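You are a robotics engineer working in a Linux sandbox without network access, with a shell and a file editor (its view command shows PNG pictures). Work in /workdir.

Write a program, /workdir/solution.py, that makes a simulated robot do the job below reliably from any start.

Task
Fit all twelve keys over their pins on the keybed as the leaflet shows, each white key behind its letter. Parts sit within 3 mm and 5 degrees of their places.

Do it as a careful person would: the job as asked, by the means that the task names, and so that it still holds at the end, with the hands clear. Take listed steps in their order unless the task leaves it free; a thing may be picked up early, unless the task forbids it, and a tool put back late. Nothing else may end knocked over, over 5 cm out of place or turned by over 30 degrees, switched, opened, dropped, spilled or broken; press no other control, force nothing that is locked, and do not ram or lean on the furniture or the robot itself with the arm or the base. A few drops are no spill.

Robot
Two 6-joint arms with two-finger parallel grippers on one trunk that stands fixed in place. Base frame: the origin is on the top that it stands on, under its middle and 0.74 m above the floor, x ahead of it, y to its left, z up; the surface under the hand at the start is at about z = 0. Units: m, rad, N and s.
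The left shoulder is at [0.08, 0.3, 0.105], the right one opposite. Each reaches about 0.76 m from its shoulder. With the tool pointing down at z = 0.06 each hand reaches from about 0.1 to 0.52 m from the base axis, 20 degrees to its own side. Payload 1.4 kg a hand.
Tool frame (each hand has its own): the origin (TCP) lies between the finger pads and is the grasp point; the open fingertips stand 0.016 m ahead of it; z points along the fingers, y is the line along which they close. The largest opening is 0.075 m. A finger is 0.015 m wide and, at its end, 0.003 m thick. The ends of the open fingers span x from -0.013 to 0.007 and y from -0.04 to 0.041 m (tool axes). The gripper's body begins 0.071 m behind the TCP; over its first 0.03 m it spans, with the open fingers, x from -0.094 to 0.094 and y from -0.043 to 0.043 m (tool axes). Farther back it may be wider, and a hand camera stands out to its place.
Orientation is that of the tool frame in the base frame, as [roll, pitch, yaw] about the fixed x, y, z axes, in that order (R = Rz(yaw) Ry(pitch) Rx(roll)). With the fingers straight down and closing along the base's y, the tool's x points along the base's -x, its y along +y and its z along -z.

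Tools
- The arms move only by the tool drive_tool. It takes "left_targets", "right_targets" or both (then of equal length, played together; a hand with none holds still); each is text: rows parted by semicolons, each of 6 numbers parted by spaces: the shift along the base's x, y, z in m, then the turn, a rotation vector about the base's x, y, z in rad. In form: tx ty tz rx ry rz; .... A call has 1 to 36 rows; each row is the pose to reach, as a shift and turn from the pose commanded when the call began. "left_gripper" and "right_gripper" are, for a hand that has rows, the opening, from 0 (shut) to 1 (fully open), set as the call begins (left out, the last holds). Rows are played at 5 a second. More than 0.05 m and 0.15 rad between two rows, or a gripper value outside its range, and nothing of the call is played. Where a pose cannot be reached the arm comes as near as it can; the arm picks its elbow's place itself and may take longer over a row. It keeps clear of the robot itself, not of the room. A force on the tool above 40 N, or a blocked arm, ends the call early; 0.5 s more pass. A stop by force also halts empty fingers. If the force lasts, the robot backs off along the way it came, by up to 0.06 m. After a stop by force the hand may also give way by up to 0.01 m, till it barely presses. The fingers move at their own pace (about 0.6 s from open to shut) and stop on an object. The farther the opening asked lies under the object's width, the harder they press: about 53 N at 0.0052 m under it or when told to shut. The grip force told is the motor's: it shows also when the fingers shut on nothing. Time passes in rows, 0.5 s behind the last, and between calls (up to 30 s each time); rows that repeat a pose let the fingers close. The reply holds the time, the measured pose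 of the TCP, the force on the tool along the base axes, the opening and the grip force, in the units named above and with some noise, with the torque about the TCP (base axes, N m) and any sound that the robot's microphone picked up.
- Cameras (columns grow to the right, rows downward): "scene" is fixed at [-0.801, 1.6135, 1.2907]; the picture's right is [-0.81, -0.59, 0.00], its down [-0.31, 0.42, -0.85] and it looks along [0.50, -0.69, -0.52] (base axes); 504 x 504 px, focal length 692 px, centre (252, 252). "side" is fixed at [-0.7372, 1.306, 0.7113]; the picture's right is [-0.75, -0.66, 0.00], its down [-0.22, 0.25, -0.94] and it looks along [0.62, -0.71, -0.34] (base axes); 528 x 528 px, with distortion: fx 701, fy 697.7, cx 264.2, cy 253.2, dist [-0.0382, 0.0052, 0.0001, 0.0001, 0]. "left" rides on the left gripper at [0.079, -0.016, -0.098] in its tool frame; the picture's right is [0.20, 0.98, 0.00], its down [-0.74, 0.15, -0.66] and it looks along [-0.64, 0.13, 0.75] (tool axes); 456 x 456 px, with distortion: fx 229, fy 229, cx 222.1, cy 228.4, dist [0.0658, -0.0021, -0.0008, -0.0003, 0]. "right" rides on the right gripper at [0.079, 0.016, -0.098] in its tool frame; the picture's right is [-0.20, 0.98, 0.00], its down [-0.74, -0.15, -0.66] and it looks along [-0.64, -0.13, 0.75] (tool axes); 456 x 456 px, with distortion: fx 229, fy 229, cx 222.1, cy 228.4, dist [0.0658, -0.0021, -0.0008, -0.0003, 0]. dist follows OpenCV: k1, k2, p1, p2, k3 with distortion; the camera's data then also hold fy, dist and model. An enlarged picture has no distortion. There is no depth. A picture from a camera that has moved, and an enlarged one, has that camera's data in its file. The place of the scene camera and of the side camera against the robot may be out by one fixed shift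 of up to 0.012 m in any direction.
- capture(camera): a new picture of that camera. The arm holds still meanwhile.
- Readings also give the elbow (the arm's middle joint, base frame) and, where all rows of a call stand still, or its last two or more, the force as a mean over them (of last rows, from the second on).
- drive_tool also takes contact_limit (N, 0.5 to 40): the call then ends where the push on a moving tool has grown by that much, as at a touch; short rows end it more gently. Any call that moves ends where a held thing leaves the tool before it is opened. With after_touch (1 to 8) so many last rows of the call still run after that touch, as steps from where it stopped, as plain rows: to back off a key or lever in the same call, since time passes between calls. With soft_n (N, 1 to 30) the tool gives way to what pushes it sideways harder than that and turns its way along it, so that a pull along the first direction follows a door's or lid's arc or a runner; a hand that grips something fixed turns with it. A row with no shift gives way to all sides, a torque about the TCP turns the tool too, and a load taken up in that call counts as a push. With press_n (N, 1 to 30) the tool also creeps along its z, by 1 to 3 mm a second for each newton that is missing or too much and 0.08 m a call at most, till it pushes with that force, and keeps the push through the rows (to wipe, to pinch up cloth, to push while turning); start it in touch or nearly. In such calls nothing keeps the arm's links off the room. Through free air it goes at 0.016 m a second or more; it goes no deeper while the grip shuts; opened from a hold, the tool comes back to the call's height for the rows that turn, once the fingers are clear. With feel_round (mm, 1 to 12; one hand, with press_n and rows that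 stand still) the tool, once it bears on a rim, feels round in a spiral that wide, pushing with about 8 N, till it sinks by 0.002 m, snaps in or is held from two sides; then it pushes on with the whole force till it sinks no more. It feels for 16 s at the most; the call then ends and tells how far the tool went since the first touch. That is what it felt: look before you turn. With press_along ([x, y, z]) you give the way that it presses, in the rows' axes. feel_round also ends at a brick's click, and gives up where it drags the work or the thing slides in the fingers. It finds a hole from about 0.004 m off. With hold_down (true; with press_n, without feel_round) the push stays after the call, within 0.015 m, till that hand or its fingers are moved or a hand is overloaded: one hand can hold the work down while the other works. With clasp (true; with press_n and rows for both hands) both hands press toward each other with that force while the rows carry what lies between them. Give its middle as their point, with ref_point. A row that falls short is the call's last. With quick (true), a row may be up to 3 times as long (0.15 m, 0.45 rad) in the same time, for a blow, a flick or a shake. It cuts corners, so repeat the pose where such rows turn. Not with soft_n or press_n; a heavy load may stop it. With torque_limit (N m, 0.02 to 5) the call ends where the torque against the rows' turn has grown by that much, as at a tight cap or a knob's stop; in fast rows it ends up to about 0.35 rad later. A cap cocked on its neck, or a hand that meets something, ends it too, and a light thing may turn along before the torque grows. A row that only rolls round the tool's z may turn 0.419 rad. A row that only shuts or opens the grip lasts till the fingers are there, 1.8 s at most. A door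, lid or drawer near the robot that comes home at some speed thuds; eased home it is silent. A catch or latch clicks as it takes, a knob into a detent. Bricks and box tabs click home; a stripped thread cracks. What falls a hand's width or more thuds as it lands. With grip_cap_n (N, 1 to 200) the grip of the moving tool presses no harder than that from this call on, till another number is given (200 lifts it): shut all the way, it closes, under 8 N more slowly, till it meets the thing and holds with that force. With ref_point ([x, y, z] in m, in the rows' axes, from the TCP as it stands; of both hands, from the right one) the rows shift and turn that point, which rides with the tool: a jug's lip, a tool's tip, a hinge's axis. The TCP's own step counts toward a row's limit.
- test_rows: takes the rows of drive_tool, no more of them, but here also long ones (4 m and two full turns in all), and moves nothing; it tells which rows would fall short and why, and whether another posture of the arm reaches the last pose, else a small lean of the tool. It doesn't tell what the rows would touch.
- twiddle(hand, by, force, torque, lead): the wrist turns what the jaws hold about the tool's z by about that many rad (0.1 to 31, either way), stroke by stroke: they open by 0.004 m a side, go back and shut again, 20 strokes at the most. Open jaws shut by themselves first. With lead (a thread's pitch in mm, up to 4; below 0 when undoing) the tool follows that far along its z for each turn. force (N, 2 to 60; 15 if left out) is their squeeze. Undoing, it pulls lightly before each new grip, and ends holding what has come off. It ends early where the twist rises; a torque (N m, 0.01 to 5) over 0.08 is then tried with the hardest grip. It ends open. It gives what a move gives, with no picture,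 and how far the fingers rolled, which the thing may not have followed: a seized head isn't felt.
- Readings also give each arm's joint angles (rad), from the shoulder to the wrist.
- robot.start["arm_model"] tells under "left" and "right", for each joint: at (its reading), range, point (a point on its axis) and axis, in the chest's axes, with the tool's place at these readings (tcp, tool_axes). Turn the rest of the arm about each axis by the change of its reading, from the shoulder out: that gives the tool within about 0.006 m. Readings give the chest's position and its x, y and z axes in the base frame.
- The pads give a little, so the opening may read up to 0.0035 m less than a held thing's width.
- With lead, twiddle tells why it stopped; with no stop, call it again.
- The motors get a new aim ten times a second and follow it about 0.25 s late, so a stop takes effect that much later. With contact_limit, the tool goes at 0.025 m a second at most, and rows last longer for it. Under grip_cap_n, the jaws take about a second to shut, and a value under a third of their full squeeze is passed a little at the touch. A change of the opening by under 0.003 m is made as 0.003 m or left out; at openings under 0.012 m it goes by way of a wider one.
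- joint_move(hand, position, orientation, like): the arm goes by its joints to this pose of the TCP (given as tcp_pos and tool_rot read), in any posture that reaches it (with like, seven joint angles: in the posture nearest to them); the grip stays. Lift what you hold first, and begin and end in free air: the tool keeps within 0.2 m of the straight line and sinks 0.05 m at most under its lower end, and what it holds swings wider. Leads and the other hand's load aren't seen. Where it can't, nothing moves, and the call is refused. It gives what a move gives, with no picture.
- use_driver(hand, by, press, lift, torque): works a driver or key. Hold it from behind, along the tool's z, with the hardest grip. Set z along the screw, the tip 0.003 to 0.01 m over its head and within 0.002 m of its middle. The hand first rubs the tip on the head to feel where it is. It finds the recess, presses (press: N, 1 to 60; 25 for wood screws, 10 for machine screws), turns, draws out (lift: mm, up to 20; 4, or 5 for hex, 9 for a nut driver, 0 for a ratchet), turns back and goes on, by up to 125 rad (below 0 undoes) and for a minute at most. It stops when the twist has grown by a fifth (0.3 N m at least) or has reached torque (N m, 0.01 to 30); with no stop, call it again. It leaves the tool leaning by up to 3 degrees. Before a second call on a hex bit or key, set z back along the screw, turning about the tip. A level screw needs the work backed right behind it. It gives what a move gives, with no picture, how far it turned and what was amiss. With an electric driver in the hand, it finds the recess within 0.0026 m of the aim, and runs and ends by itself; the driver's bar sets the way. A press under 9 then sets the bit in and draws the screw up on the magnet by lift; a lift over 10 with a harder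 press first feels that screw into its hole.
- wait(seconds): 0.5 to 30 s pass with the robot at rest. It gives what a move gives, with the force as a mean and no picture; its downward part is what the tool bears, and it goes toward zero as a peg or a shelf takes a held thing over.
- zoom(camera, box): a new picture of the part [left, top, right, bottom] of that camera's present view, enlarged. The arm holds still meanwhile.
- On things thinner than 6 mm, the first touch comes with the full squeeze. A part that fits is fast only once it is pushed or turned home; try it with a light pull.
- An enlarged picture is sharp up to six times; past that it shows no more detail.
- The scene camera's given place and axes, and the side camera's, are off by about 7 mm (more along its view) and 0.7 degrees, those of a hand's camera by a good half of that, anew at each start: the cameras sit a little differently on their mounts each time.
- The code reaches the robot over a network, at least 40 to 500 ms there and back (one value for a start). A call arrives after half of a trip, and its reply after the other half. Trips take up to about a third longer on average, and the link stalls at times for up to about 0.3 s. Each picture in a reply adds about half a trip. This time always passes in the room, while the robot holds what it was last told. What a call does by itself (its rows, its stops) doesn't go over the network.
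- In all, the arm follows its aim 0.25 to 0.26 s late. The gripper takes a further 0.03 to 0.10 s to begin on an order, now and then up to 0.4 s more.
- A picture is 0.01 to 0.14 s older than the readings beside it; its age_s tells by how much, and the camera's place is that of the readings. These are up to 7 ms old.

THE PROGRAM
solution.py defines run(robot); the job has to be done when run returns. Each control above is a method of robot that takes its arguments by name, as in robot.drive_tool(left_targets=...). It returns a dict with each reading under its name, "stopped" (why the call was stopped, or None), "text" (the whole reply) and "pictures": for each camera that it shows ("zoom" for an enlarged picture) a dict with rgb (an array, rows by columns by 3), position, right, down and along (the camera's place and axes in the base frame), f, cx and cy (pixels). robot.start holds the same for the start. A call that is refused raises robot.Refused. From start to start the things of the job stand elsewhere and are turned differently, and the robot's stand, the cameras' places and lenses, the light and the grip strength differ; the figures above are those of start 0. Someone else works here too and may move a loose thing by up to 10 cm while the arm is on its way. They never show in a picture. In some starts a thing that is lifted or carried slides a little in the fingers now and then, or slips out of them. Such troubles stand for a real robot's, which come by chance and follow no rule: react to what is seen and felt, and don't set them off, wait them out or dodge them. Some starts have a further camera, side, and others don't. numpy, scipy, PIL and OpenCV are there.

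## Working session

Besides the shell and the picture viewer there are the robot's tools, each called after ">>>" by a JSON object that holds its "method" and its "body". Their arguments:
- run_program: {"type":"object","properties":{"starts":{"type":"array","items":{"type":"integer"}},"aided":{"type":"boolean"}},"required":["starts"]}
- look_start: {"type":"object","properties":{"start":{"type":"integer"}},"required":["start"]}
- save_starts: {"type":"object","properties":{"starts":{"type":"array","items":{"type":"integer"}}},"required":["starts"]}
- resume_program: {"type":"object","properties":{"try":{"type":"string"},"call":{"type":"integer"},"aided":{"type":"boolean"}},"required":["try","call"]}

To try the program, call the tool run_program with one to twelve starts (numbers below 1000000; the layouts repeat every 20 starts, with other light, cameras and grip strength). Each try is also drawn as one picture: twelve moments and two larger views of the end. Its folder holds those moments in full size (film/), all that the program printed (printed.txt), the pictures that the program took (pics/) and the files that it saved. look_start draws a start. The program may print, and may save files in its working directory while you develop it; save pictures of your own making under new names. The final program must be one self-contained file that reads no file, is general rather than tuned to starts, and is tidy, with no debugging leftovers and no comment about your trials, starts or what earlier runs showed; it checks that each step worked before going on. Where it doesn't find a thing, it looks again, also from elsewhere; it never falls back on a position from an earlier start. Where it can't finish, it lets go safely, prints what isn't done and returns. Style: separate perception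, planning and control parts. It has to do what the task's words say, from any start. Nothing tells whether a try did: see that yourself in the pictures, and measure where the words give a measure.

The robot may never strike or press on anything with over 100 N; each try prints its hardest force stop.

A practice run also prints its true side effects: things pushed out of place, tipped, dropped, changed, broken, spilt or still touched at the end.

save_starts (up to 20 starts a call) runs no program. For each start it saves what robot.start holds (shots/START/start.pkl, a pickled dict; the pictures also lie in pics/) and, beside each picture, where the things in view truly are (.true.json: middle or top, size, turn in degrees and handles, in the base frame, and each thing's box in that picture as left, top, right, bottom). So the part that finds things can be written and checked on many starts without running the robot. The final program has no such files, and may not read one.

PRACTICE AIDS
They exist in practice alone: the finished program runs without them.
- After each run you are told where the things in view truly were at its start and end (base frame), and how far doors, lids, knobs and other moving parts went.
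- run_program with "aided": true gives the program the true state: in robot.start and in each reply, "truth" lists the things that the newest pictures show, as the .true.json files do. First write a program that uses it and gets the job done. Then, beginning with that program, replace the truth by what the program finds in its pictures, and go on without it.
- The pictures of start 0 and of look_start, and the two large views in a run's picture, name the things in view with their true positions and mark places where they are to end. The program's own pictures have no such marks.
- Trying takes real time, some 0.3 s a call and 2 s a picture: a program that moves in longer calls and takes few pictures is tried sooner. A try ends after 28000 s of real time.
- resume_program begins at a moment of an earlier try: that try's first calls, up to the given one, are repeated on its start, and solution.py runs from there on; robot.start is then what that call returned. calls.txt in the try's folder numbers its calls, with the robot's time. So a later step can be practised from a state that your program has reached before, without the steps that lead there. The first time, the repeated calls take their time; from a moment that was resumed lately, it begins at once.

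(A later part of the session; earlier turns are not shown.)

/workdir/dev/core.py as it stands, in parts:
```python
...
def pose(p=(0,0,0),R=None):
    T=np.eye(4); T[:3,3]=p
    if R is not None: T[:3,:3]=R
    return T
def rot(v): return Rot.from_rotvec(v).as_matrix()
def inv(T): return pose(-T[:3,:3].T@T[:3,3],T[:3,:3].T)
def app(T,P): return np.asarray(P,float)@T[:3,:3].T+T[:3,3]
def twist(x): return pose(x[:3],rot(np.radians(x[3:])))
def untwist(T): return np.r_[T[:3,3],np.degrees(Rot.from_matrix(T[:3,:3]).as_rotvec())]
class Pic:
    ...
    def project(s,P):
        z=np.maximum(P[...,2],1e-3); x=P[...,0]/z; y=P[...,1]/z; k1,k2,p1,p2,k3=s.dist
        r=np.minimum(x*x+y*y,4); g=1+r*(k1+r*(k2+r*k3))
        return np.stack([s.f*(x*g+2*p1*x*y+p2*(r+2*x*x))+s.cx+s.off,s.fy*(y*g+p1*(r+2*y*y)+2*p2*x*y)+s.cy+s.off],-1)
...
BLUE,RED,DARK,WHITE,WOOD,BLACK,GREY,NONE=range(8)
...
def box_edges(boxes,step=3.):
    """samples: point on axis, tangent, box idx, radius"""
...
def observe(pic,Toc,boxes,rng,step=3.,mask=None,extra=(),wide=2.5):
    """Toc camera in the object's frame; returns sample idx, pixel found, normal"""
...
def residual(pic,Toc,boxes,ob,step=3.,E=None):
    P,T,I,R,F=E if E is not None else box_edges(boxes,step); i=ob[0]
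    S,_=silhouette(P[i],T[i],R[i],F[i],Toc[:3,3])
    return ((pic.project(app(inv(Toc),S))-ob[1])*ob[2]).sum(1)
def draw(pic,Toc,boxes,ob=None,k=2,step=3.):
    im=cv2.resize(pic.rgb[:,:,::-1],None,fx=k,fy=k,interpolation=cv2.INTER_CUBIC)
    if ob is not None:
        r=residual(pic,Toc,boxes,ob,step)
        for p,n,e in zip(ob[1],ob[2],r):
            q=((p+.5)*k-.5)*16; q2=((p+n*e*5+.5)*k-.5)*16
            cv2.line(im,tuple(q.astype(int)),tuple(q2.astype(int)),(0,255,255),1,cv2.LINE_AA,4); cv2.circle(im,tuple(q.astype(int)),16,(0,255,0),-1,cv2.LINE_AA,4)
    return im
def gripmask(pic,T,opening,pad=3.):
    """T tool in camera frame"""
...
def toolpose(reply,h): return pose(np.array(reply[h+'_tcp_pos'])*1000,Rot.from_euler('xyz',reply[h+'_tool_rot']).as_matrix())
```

View /workdir/pics/m.png

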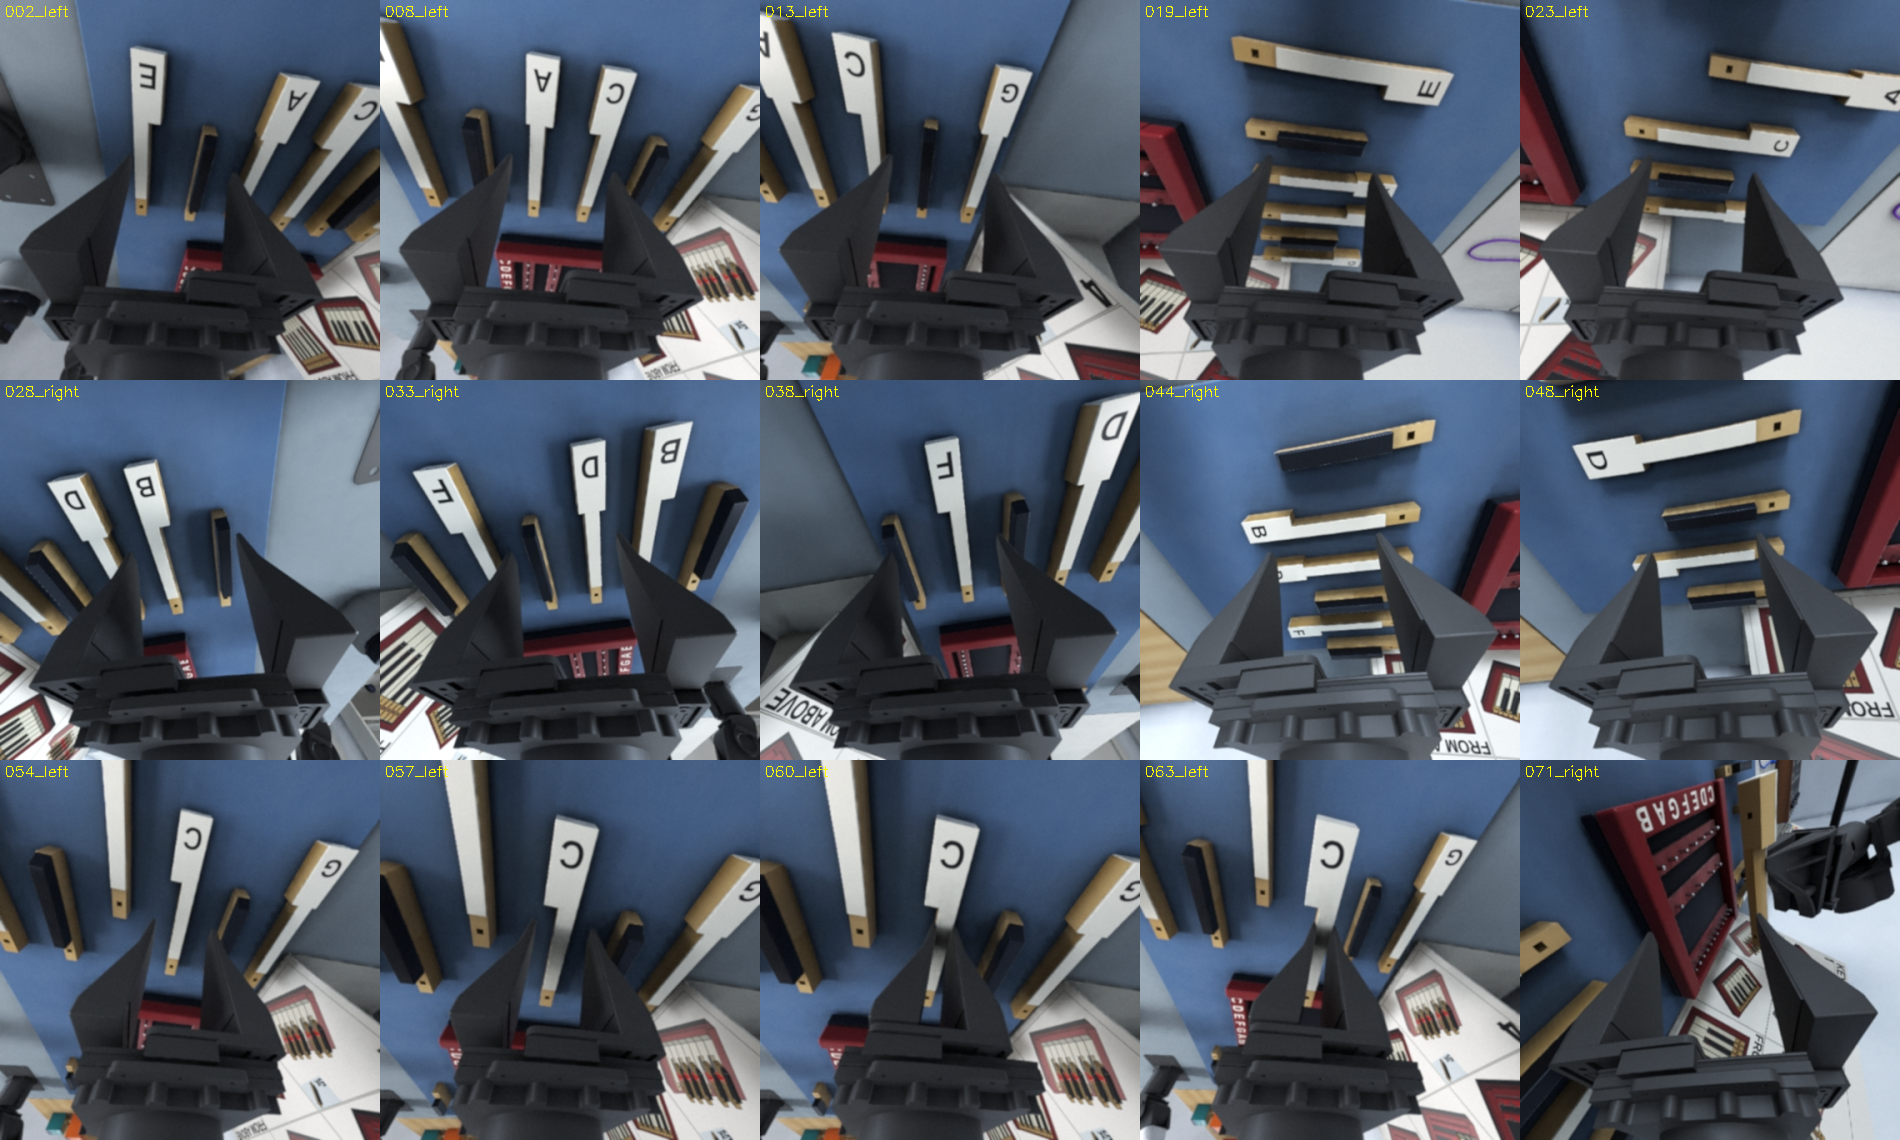

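View /workdir/pics/m2.png

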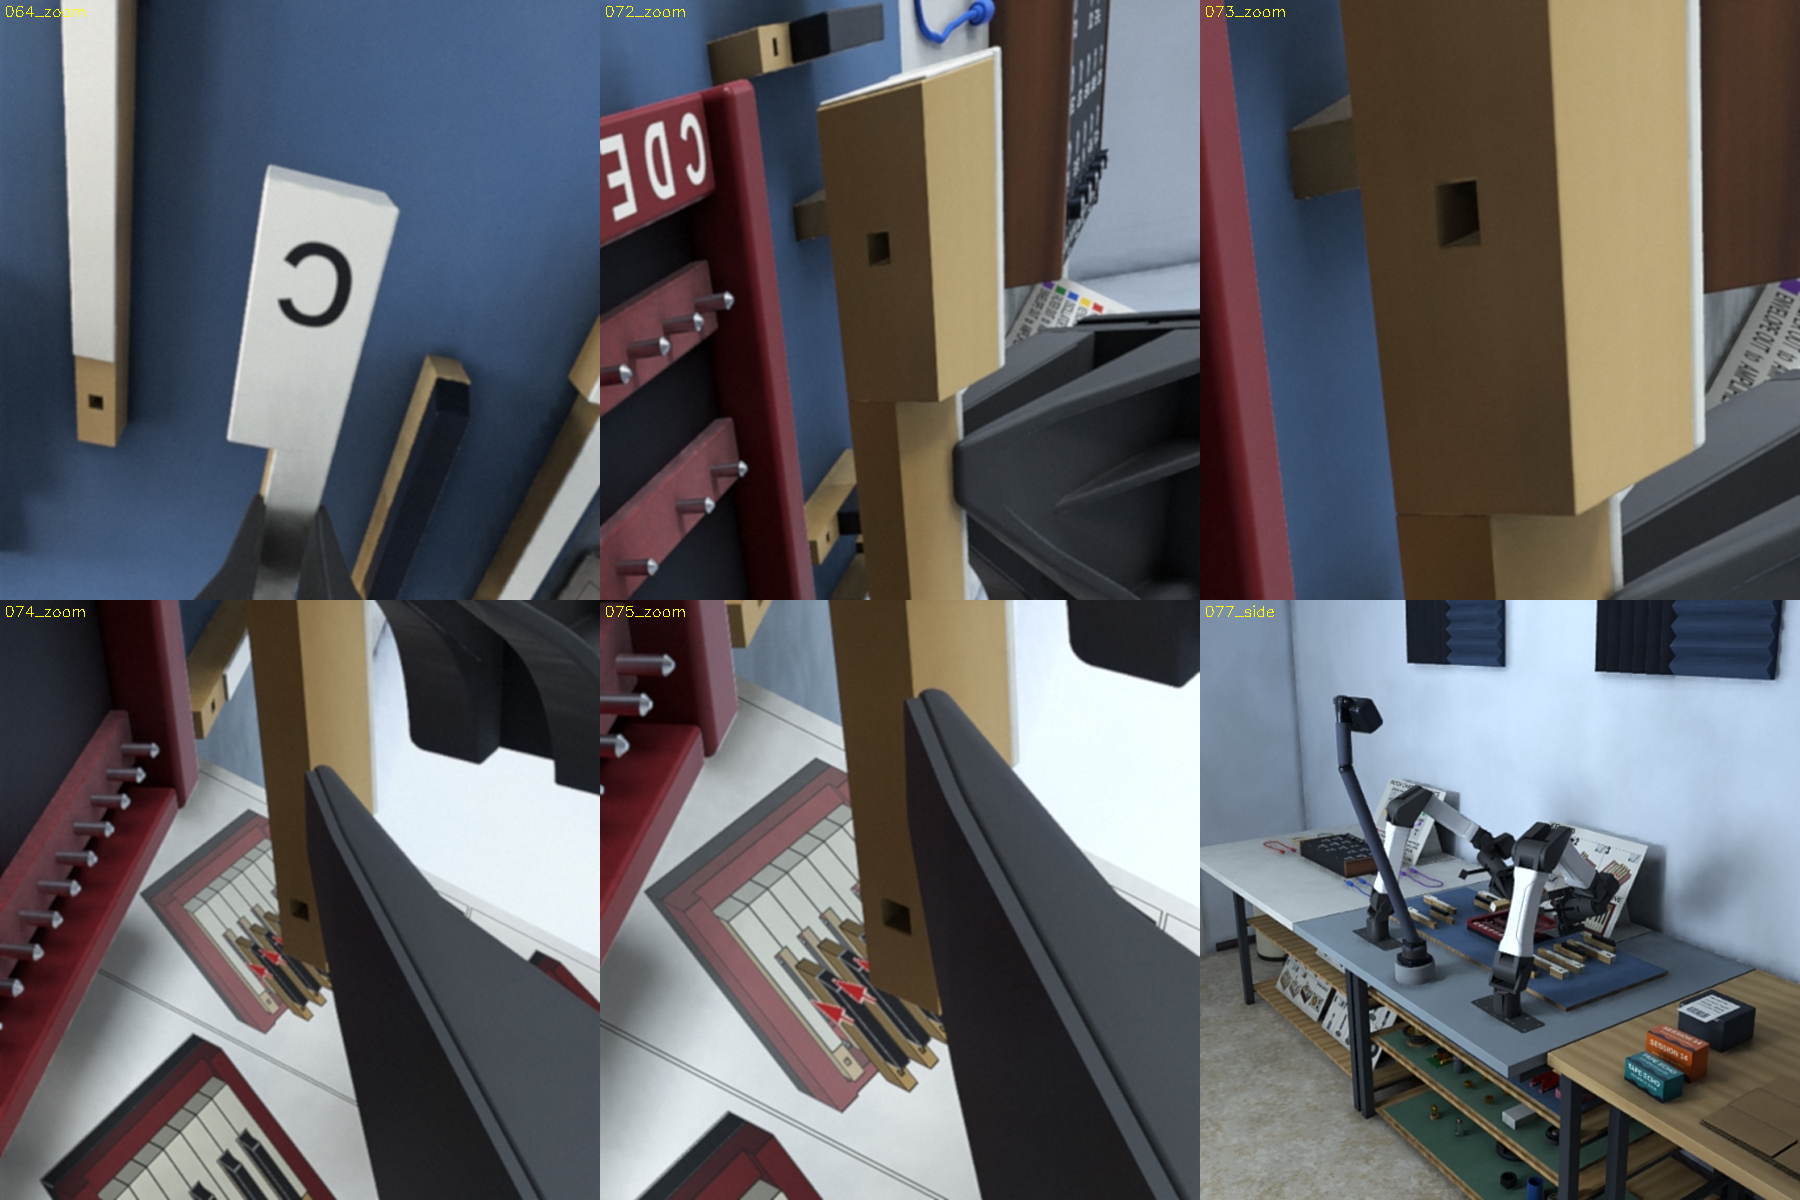

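```bash
cd /workdir; cat > dev/ba2.py <<'EOF'
import sys; sys.path.insert(0,'dev')
from core import *
import pickle,json
from scipy.optimize import least_squares
from scipy.sparse import lil_matrix
LAY={'E':(220,318,1),'b1':(275,293,1),'A':(330,318,1),'C':(385,318,1),'b2':(440,293,1),'G':(495,318,1),
     'b3':(220,-153,-1),'B':(275,-178,-1),'D':(330,-178,-1),'b4':(385,-153,-1),'F':(440,-178,-1),'b5':(495,-153,-1)}
P0=dict(wh=22.3,lh=48,lp=137,hw=18.5,ht=20,fp=1.2,bw=11,bh=18.5,bt=32,b0=1,b1=88,bb=9.5,yb=0,rb=1,bl=116)
for n,o in zip('CDEFGAB',(4.9,1,-2.9,5,2.9,-1,-4.9)): P0['o'+n]=o; P0['t'+n]=12
def keyboxes(n,P):
    Q=type('P',(),P)
    if n[0]=='b':
        return [([0,-Q.bw/2,0],[Q.bl,Q.bw/2,Q.bh],WOOD,0.,(40,4,5)),([Q.b0,-Q.bb/2,Q.bh],[Q.b1,Q.bb/2,Q.bt],BLACK,Q.rb,(30,3,4))]
    o,t,h=P['o'+n],P['t'+n]/2,Q.wh/2
    return [([0,-h,Q.hw],[Q.lh,h,Q.ht],WHITE,0.3,(16,8,1)),([Q.lh,o-t,Q.hw],[Q.lp,o+t,Q.ht],WHITE,0.3,(30,4,1)),([0,-h,0],[Q.fp,h,Q.hw],WHITE,0,(1,8,5)),
            ([Q.fp,-h,0],[Q.lh,h,Q.hw],WOOD,0,(16,8,5)),([Q.lh,o-t,0],[165,o+t,Q.hw],WOOD,0,(40,4,5))]
def scene(P,side,skip=()):
    B=[]
    for n,(x,y,s) in LAY.items():
        if s!=side or n in skip: continue
        L=116 if n[0]=='b' else 165
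        y=y+(P['yb']*s if n[0]=='b' else 0)
        # key u -> -s*y ; v -> s*x
        for b in keyboxes(n,P):
            c=np.array([[x+s*p[1],y+s*(L/2-p[0]),p[2]] for p in b[:2]])
            B.append((c.min(0),c.max(0),b[2],b[3],(b[4][1],b[4][0],b[4][2])))
    return B
BOARD=[([170,-380,-12],[520,520,0],BLUE,0)]
L=pickle.load(open('runs/005_start6/log.pkl','rb')); views=[]
for e in L['log']:
    if e['kind']!='pic' or e['tag'] in('held','under','shut','') : continue
    h=e['cam']; p=Pic(e['pic']); p.mask=gripmask(p,inv(p.T)@toolpose(e['reply'],h),e['reply'][h+'_opening']*1000,pad=6)
    if 'box' not in e: views.append(dict(pics=[],T0=inv(pose([0,0,12]))@p.T,tag=e['tag'],side=1 if h=='left' else -1,skip=('A',) if e['tag'] in('lefts1','pre','down') else (),reply=e['reply']))
    views[-1]['pics'].append(p)
def fitpose(v,B,rngs,pics=None):
    E=box_edges(B)
    for rng in rngs:
        ps=pics or v['pics']; obs=[observe(p,v['T'],B,rng*p.f/229,mask=p.mask,extra=BOARD,wide=1.5) for p in ps]
        f=lambda x:np.concatenate([residual(p,v['T']@twist(x),B,o,E=E)*229/p.f for p,o in zip(ps,obs) if len(o[0])]+[x*0.05])
        s=least_squares(f,np.zeros(6),loss='cauchy',f_scale=max(.3,rng/5)); v['T']=v['T']@twist(s.x)
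    return s
if __name__=='__main__':
  P=dict(P0); keys=[k for k in P if k not in('ht',)]
  for v in views:
    v['T']=v['T0'].copy(); s=fitpose(v,scene(P,v['side'],v['skip']),[24,18,14,8,5,3],v['pics'][:1]); print(v['tag'],len(s.fun),np.median(np.abs(s.fun)).round(2),end='; ')
  for rng in (4,3,2,1.5,1.2):
    obs=[[observe(p,v['T'],scene(P,v['side'],v['skip']),rng*p.f/229,mask=p.mask,extra=BOARD,wide=1.5) for p in v['pics']] for v in views]
    nk=len(keys); cache={}
    def f(x):
        r=[]; 
        if cache.get('x') is None or (cache['x']!=x[:nk]).any(): cache.clear(); cache['x']=x[:nk].copy()
        for i,v in enumerate(views):
            k=(v['side'],v['skip'])
            if k not in cache: cache[k]=box_edges(scene({**P,**dict(zip(keys,x))},*k))
            T=v['T']@twist(x[nk+6*i:][:6])
            r+=[residual(p,T,None,o,E=cache[k])*229/p.f for p,o in zip(v['pics'],obs[i]) if len(o[0])]
        return np.concatenate(r+[(x[:nk]-[P0[k] for k in keys])*.05])
    x=np.r_[[P[k] for k in keys],np.zeros(6*len(views))]
    for it in range(4):
        r=f(x); J=np.stack([(f(x+1e-3*np.eye(len(x))[i])-r)/1e-3 for i in range(len(x))],1); w=1/(1+(r/(rng/6))**2); w[-nk:]=1
        x=x-np.linalg.solve(J.T@(J*w[:,None])+1e-4*np.eye(len(x)),J.T@(w*r))
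    P.update(zip(keys,x))
    for i,v in enumerate(views): v['T']=v['T']@twist(x[nk+6*i:][:6])
    print({k:round(float(x),2) for k,x in P.items()},np.median(np.abs(r)))
  pickle.dump((P,[v['T'] for v in views]),open('dev/ba2.pkl','wb'))
  ims=[]
  for i,j in ((0,1),(1,2),(1,3),(3,1),(3,2),(6,1),(6,2),(8,1),(8,2)):
    v=views[i]; ims.append(draw(v['pics'][j],v['T'],scene(P,v['side'],v['skip']),obs[i][j],k=1.4))
  for v in views: print(v['tag'],v['T'][:3,3]-v['T0'][:3,3],untwist(v['T']@inv(v['T0']))[3:])
  cv2.imwrite('pics/m.png',np.vstack([np.hstack(ims[:3]),np.hstack(ims[3:6]),np.hstack(ims[6:9])]))
EOF
time python3 dev/ba2.py
```

```text
left0 443 0.36; left1 464 0.35; left2 410 0.33; lefts0 564 0.25; lefts1 328 0.24; right0 451 0.32; right1 523 0.36; right2 397 0.38; rights0 532 0.22; rights1 302 0.34; pre 286 0.37; down 251 0.39; {'wh': 22.43, 'lh': 46.7, 'lp': 134.86, 'hw': 18.48, 'ht': 20.0, 'fp': 0.85, 'bw': 11.37, 'bh': 17.62, 'bt': 31.56, 'b0': 0.88, 'b1': 85.95, 'bb': 10.33, 'yb': 0.72, 'rb': 0.78, 'bl': 116.22, 'oC': 5.14, 'tC': 12.45, 'oD': 0.11, 'tD': 12.23, 'oE': -4.99, 'tE': 12.29, 'oF': 4.99, 'tF': 12.19, 'oG': 1.83, 'tG': 12.33, 'oA': -1.67, 'tA': 12.24, 'oB': -5.03, 'tB': 12.26} 0.16322439654757825
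{'wh': 22.46, 'lh': 46.69, 'lp': 134.8, 'hw': 18.44, 'ht': 20.0, 'fp': 0.79, 'bw': 11.38, 'bh': 17.76, 'bt': 31.35, 'b0': 0.62, 'b1': 85.84, 'bb': 10.38, 'yb': 0.73, 'rb': 0.46, 'bl': 116.15, 'oC': 5.13, 'tC': 12.44, 'oD': 0.07, 'tD': 12.3, 'oE': -5.09, 'tE': 12.33, 'oF': 5.02, 'tF': 12.18, 'oG': 1.79, 'tG': 12.35, 'oA': -1.69, 'tA': 12.26, 'oB': -5.02, 'tB': 12.28} 0.12321231307928468
{'wh': 22.45, 'lh': 46.69, 'lp': 134.78, 'hw': 18.39, 'ht': 20.0, 'fp': 0.77, 'bw': 11.38, 'bh': 17.78, 'bt': 31.33, 'b0': 0.57, 'b1': 85.84, 'bb': 10.47, 'yb': 0.74, 'rb': 0.49, 'bl': 116.11, 'oC': 5.11, 'tC': 12.42, 'oD': 0.08, 'tD': 12.31, 'oE': -5.08, 'tE': 12.32, 'oF': 5.04, 'tF': 12.19, 'oG': 1.78, 'tG': 12.33, 'oA': -1.68, 'tA': 12.3, 'oB': -5.03, 'tB': 12.29} 0.10531379240447242
{'wh': 22.44, 'lh': 46.68, 'lp': 134.77, 'hw': 18.37, 'ht': 20.0, 'fp': 0.73, 'bw': 11.38, 'bh': 17.81, 'bt': 31.29, 'b0': 0.57, 'b1': 85.8, 'bb': 10.49, 'yb': 0.75, 'rb': 0.44, 'bl': 116.07, 'oC': 5.1, 'tC': 12.4, 'oD': 0.06, 'tD': 12.32, 'oE': -5.08, 'tE': 12.33, 'oF': 5.04, 'tF': 12.22, 'oG': 1.75, 'tG': 12.31, 'oA': -1.68, 'tA': 12.32, 'oB': -5.04, 'tB': 12.31} 0.09127694918933178
{'wh': 22.46, 'lh': 46.67, 'lp': 134.69, 'hw': 18.24, 'ht': 20.0, 'fp': 0.66, 'bw': 11.39, 'bh': 17.86, 'bt': 31.19, 'b0': 0.51, 'b1': 85.71, 'bb': 10.49, 'yb': 0.75, 'rb': 0.36, 'bl': 115.94, 'oC': 5.11, 'tC': 12.42, 'oD': 0.05, 'tD': 12.34, 'oE': -5.05, 'tE': 12.34, 'oF': 5.04, 'tF': 12.17, 'oG': 1.76, 'tG': 12.34, 'oA': -1.68, 'tA': 12.35, 'oB': -5.03, 'tB': 12.33} 0.10348455077355365
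left0 [9.68 2.09 6.84] [ 0.7   1.2  -3.25]
left1 [9.59 1.3  6.67] [ 0.66  1.24 -3.24]
left2 [9.15 1.41 6.51] [ 0.63  1.22 -3.08]
lefts0 [-3.37  4.57  5.93] [ 1.17  0.74 -3.32]
lefts1 [-2.44  4.15  6.39] [ 0.95  0.89 -3.29]
right0 [14.93 -6.54  3.86] [-2.52  3.71  2.49]
right1 [13.81 -3.2   2.95] [-1.83  4.16  2.78]
right2 [11.89 -3.06  1.6 ] [-1.37  4.1   2.64]
rights0 [ 8.94 -9.62  5.56] [-1.49  3.97  2.55]
rights1 [ 7.74 -7.82  6.42] [-0.89  4.05  2.79]
pre [9.95 0.8  6.65] [ 0.86  1.37 -3.31]
down [9.22 1.67 6.84] [ 0.73  1.25 -3.14]
real	0m26.105s
user	0m27.487s
sys	0m0.688s
```

View /workdir/pics/m.png

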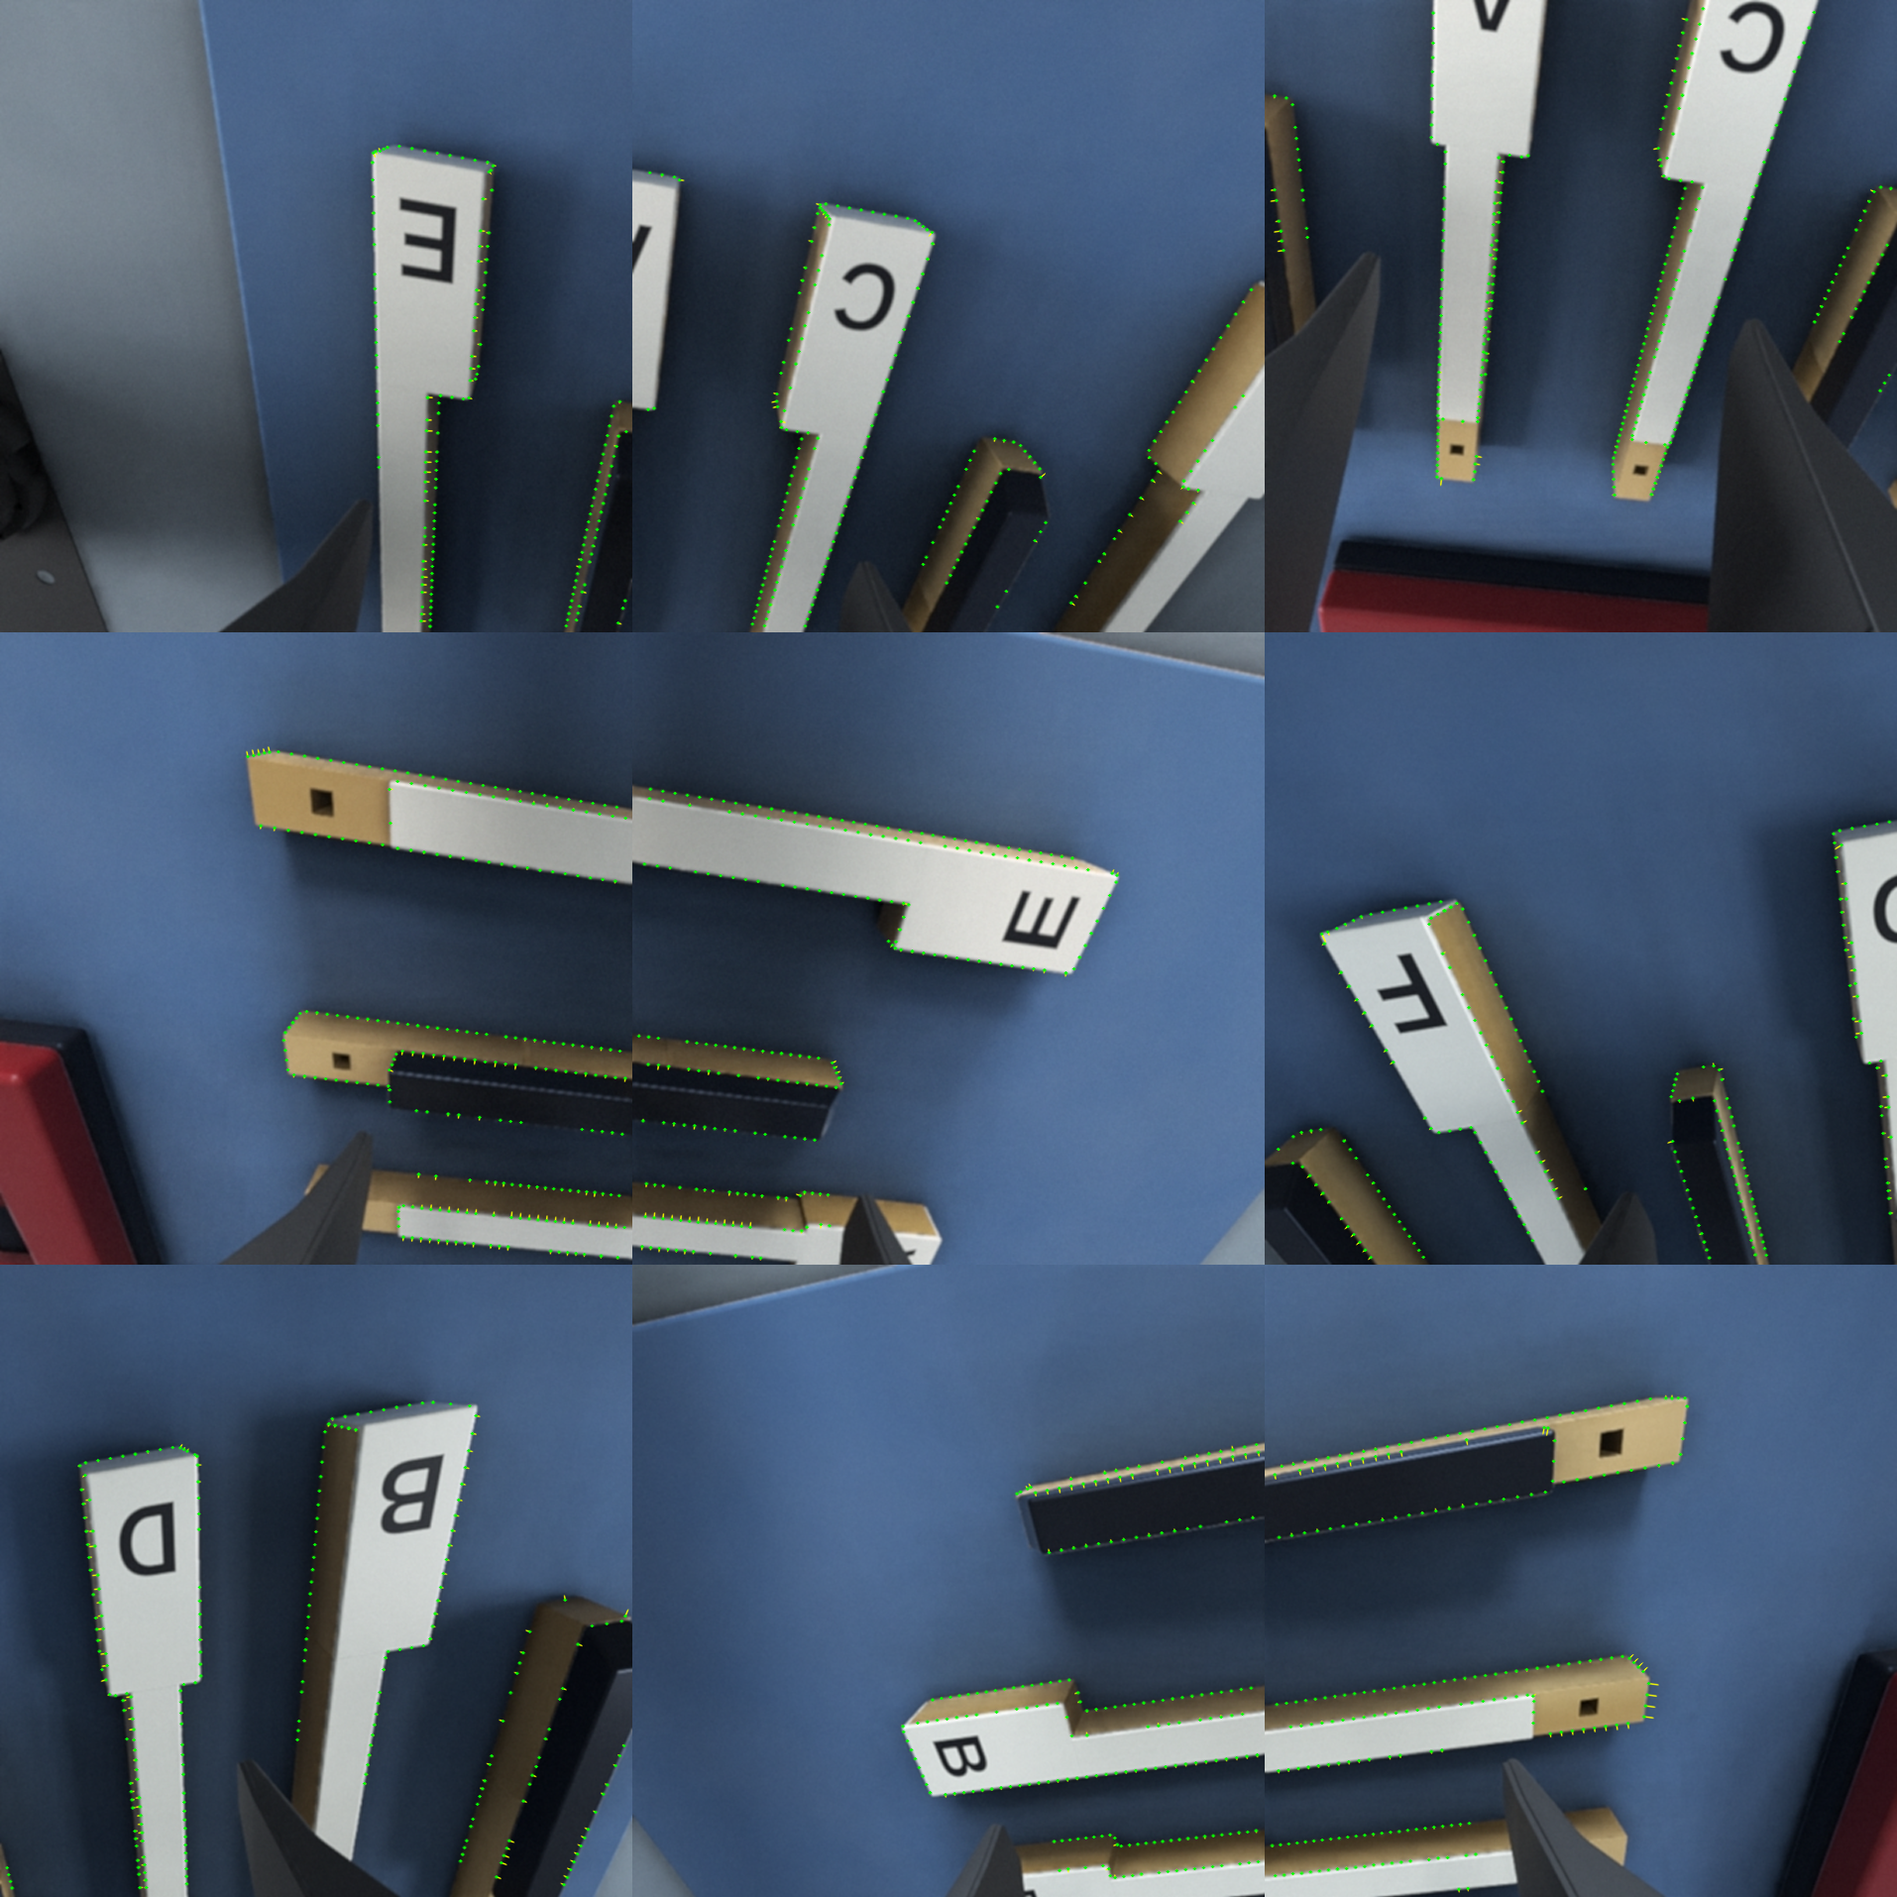

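```bash
cd /workdir; cat > dev/ba3.py <<'EOF'
import sys; sys.path.insert(0,'dev')
from core import *
import pickle,json
from scipy.optimize import least_squares
P0=dict(hb=14,hc=32,vi=84.7,us=-79.5,ws=26,ubk=91.2,wbk=31,rf0=-64.5,rf1=-46.5,rm0=-21.6,rm1=-3.5,rb0=63.6,rb1=82,wr=20,r=1.2,rs=1.2,us0=-101.3,wf=14,vo=104,ub1=101,vr=84.7,vs=84.7,rb=1.2,uc=101,ubase=101)
def bed(P):
    P=type('P',(),P)
    B=[([-P.ubase,-P.vo,0],[P.ubase,P.vo,P.hb],DARK,1.,(50,50,2)),
       ([-P.uc,P.vi,P.hb],[P.uc,P.vo,P.hc],RED,P.r,(60,6,5)),([-P.uc,-P.vo,P.hb],[P.uc,-P.vi,P.hc],RED,P.r,(60,6,5)),
       ([P.us0,-P.vs,P.hb],[P.us,P.vs,P.ws],RED,P.rs,(4,50,2)),([P.ubk,-P.vi,P.hb],[P.ub1,P.vi,P.wbk],RED,P.rb,(2,50,2))]
    for a,b in((P.rf0,P.rf1),(P.rm0,P.rm1),(P.rb0,P.rb1)):
        B.append(([a,-P.vr,P.wf],[b,P.vr,P.wr],RED,0.2,(4,50,1)))
    return B
BOARD=[([-212,-450,-12],[138,450,0],BLUE,0)]
import ba1
views=ba1.views; Ts=pickle.load(open('dev/ba1.pkl','rb'))[1]
for v,T in zip(views,Ts): v['T']=T
views=[v for v in views if v['tag']!='003v5']
L=pickle.load(open('runs/005_start6/log.pkl','rb')); v=None
for e in L['log']:
    if e['kind']=='pic' and e['tag']=='under':
        p=Pic(e['pic']); p.mask=gripmask(p,inv(p.T)@toolpose(e['reply'],'right'),75,pad=6)
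        if v is None:
            v=dict(pics=[],T0=inv(pose([382,70,12]))@p.T,tag='under'); T=v['T0'].copy(); T[:3,:3]=rot(np.radians([-1.4,4,2.6]))@T[:3,:3]; T[:3,3]+=[8,-8,5]; v['T']=T
        v['pics'].append(p)
views.append(v)
sc=[]
for i in (6,4):
    d=json.load(open(f'runs/002_start6/pics/00{i}_zoom.json')); d['rgb']=cv2.imread(f'runs/002_start6/pics/00{i}_zoom.png')[:,:,::-1].copy(); p=Pic(d); p.mask=None; sc.append(p)
T=inv(pose([382,70,12]))@p.T; views.append(dict(pics=sc,T0=T,T=T.copy(),tag='scene',k=1/4.))
def fitpose(v,B,rngs,pics=None):
    E=box_edges(B)
    for rng in rngs:
        ps=pics or v['pics']; k=v.get('k',1); obs=[observe(p,v['T'],B,rng*p.f/229*k,mask=p.mask,extra=BOARD) for p in ps]
        f=lambda x:np.concatenate([residual(p,twist(x)@v['T'],B,o,E=E)*229/p.f/k for p,o in zip(ps,obs) if len(o[0])]+[x*0.05])
        s=least_squares(f,np.zeros(6),loss='cauchy',f_scale=max(.3,rng/5)); v['T']=twist(s.x)@v['T']
    print(v['tag'],len(s.fun),np.median(np.abs(s.fun)))
if __name__=='__main__':
  P=dict(P0); keys=[k for k in P if k not in('vo',)]; nk=len(keys)
  for v in views[-2:]: fitpose(v,bed(P),[20,14,8,5,3],v['pics'][:1])
  for rng in (3,2,2,1.5,1.5):
    B=bed(P); obs=[[observe(p,v['T'],B,rng*p.f/229*v.get('k',1),mask=p.mask,extra=BOARD) for p in v['pics']] for v in views]
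    def f(x):
        E=box_edges(bed({**P,**dict(zip(keys,x))})); r=[]
        for i,v in enumerate(views):
            T=twist(x[nk+6*i:][:6])@v['T']
            r+=[residual(p,T,None,o,E=E)*229/p.f/v.get('k',1)*(1 if p.f>300 else .6) for p,o in zip(v['pics'],obs[i]) if len(o[0])]
        return np.concatenate(r+[(x[:nk]-[P0[k] for k in keys])*.2])
    x=np.r_[[P[k] for k in keys],np.zeros(6*len(views))]
    for it in range(4):
        r=f(x); J=np.stack([(f(x+1e-3*np.eye(len(x))[i])-r)/1e-3 for i in range(len(x))],1); w=1/(1+(r/(rng/6))**2); w[-nk:]=1
        x=x-np.linalg.solve(J.T@(J*w[:,None])+1e-4*np.eye(len(x)),J.T@(w*r))
    P.update(zip(keys,x))
    for i,v in enumerate(views): v['T']=twist(x[nk+6*i:][:6])@v['T']
    print({k:round(float(x),2) for k,x in P.items()},np.median(np.abs(r)))
  pickle.dump((P,[v['T'] for v in views]),open('dev/ba3.pkl','wb'))
  ims=[]
  for i,j in ((-2,1),(-2,3),(-2,4),(-1,0),(-1,1),(6,2)):
    v=views[i]; im=draw(v['pics'][j],v['T'],bed(P),obs[i][j],k=1.4)
    pins=[[u,vv,w] for u,vs in((-55.5,(3-np.arange(7))*23.5),(-12.55,[61.2,32.8,-8.39,-35.25,-62.1]),(72.8,[75.55,61.2,47,32.8,18.45,5.04,-8.39,-21.82,-35.25,-48.68,-62.1,-75.55])) for vv in vs for w in (20,32)]
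    for q in v['pics'][j].project(app(inv(v['T']),pins)): cv2.circle(im,tuple((((q+.5)*1.4-.5)*16).clip(-1e5,1e5).astype(int)),24,(255,255,0),-1,cv2.LINE_AA,4)
    ims.append(im[:638,:638])
  cv2.imwrite('pics/m.png',np.vstack([np.hstack(ims[:3]),np.hstack(ims[3:6])]))
EOF
time python3 dev/ba3.py
```

```text
under 412 0.13053297190103005
scene 762 0.17197393792461985
{'hb': 13.79, 'hc': 33.33, 'vi': 84.36, 'us': -79.18, 'ws': 25.32, 'ubk': 90.85, 'wbk': 32.23, 'rf0': -64.19, 'rf1': -46.14, 'rm0': -21.22, 'rm1': -2.96, 'rb0': 64.09, 'rb1': 82.4, 'wr': 19.9, 'r': 2.51, 'rs': 0.35, 'us0': -101.09, 'wf': 14.25, 'vo': 104.0, 'ub1': 101.5, 'vr': 84.68, 'vs': 83.92, 'rb': 2.94, 'uc': 101.02, 'ubase': 100.82} 0.07979007600387014
{'hb': 13.72, 'hc': 33.56, 'vi': 84.25, 'us': -79.09, 'ws': 25.5, 'ubk': 91.12, 'wbk': 31.79, 'rf0': -64.13, 'rf1': -46.04, 'rm0': -21.14, 'rm1': -2.87, 'rb0': 64.12, 'rb1': 82.38, 'wr': 19.87, 'r': 2.87, 'rs': 0.43, 'us0': -101.03, 'wf': 14.27, 'vo': 104.0, 'ub1': 101.54, 'vr': 84.69, 'vs': 83.89, 'rb': 2.43, 'uc': 101.03, 'ubase': 100.71} 0.06353379331615647
{'hb': 13.66, 'hc': 33.43, 'vi': 84.27, 'us': -79.12, 'ws': 25.45, 'ubk': 91.02, 'wbk': 31.74, 'rf0': -64.16, 'rf1': -46.06, 'rm0': -21.18, 'rm1': -2.88, 'rb0': 64.09, 'rb1': 82.37, 'wr': 19.78, 'r': 2.79, 'rs': 0.41, 'us0': -101.07, 'wf': 14.2, 'vo': 104.0, 'ub1': 101.55, 'vr': 84.69, 'vs': 83.84, 'rb': 2.54, 'uc': 101.01, 'ubase': 100.76} 0.06301620942946723
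{'hb': 13.76, 'hc': 33.54, 'vi': 84.25, 'us': -79.14, 'ws': 25.61, 'ubk': 91.11, 'wbk': 31.7, 'rf0': -64.18, 'rf1': -46.1, 'rm0': -21.2, 'rm1': -2.94, 'rb0': 64.07, 'rb1': 82.3, 'wr': 19.92, 'r': 2.84, 'rs': 0.48, 'us0': -101.11, 'wf': 14.3, 'vo': 104.0, 'ub1': 101.53, 'vr': 84.73, 'vs': 83.83, 'rb': 2.34, 'uc': 101.04, 'ubase': 100.74} 0.05725561812596993
{'hb': 13.71, 'hc': 33.46, 'vi': 84.25, 'us': -79.12, 'ws': 25.57, 'ubk': 91.05, 'wbk': 31.9, 'rf0': -64.17, 'rf1': -46.08, 'rm0': -21.19, 'rm1': -2.93, 'rb0': 64.07, 'rb1': 82.31, 'wr': 19.87, 'r': 2.8, 'rs': 0.5, 'us0': -101.1, 'wf': 14.26, 'vo': 104.0, 'ub1': 101.4, 'vr': 84.71, 'vs': 83.82, 'rb': 2.48, 'uc': 101.0, 'ubase': 100.74} 0.05767471704375323
real	0m17.496s
user	0m19.157s
sys	0m0.484s
```

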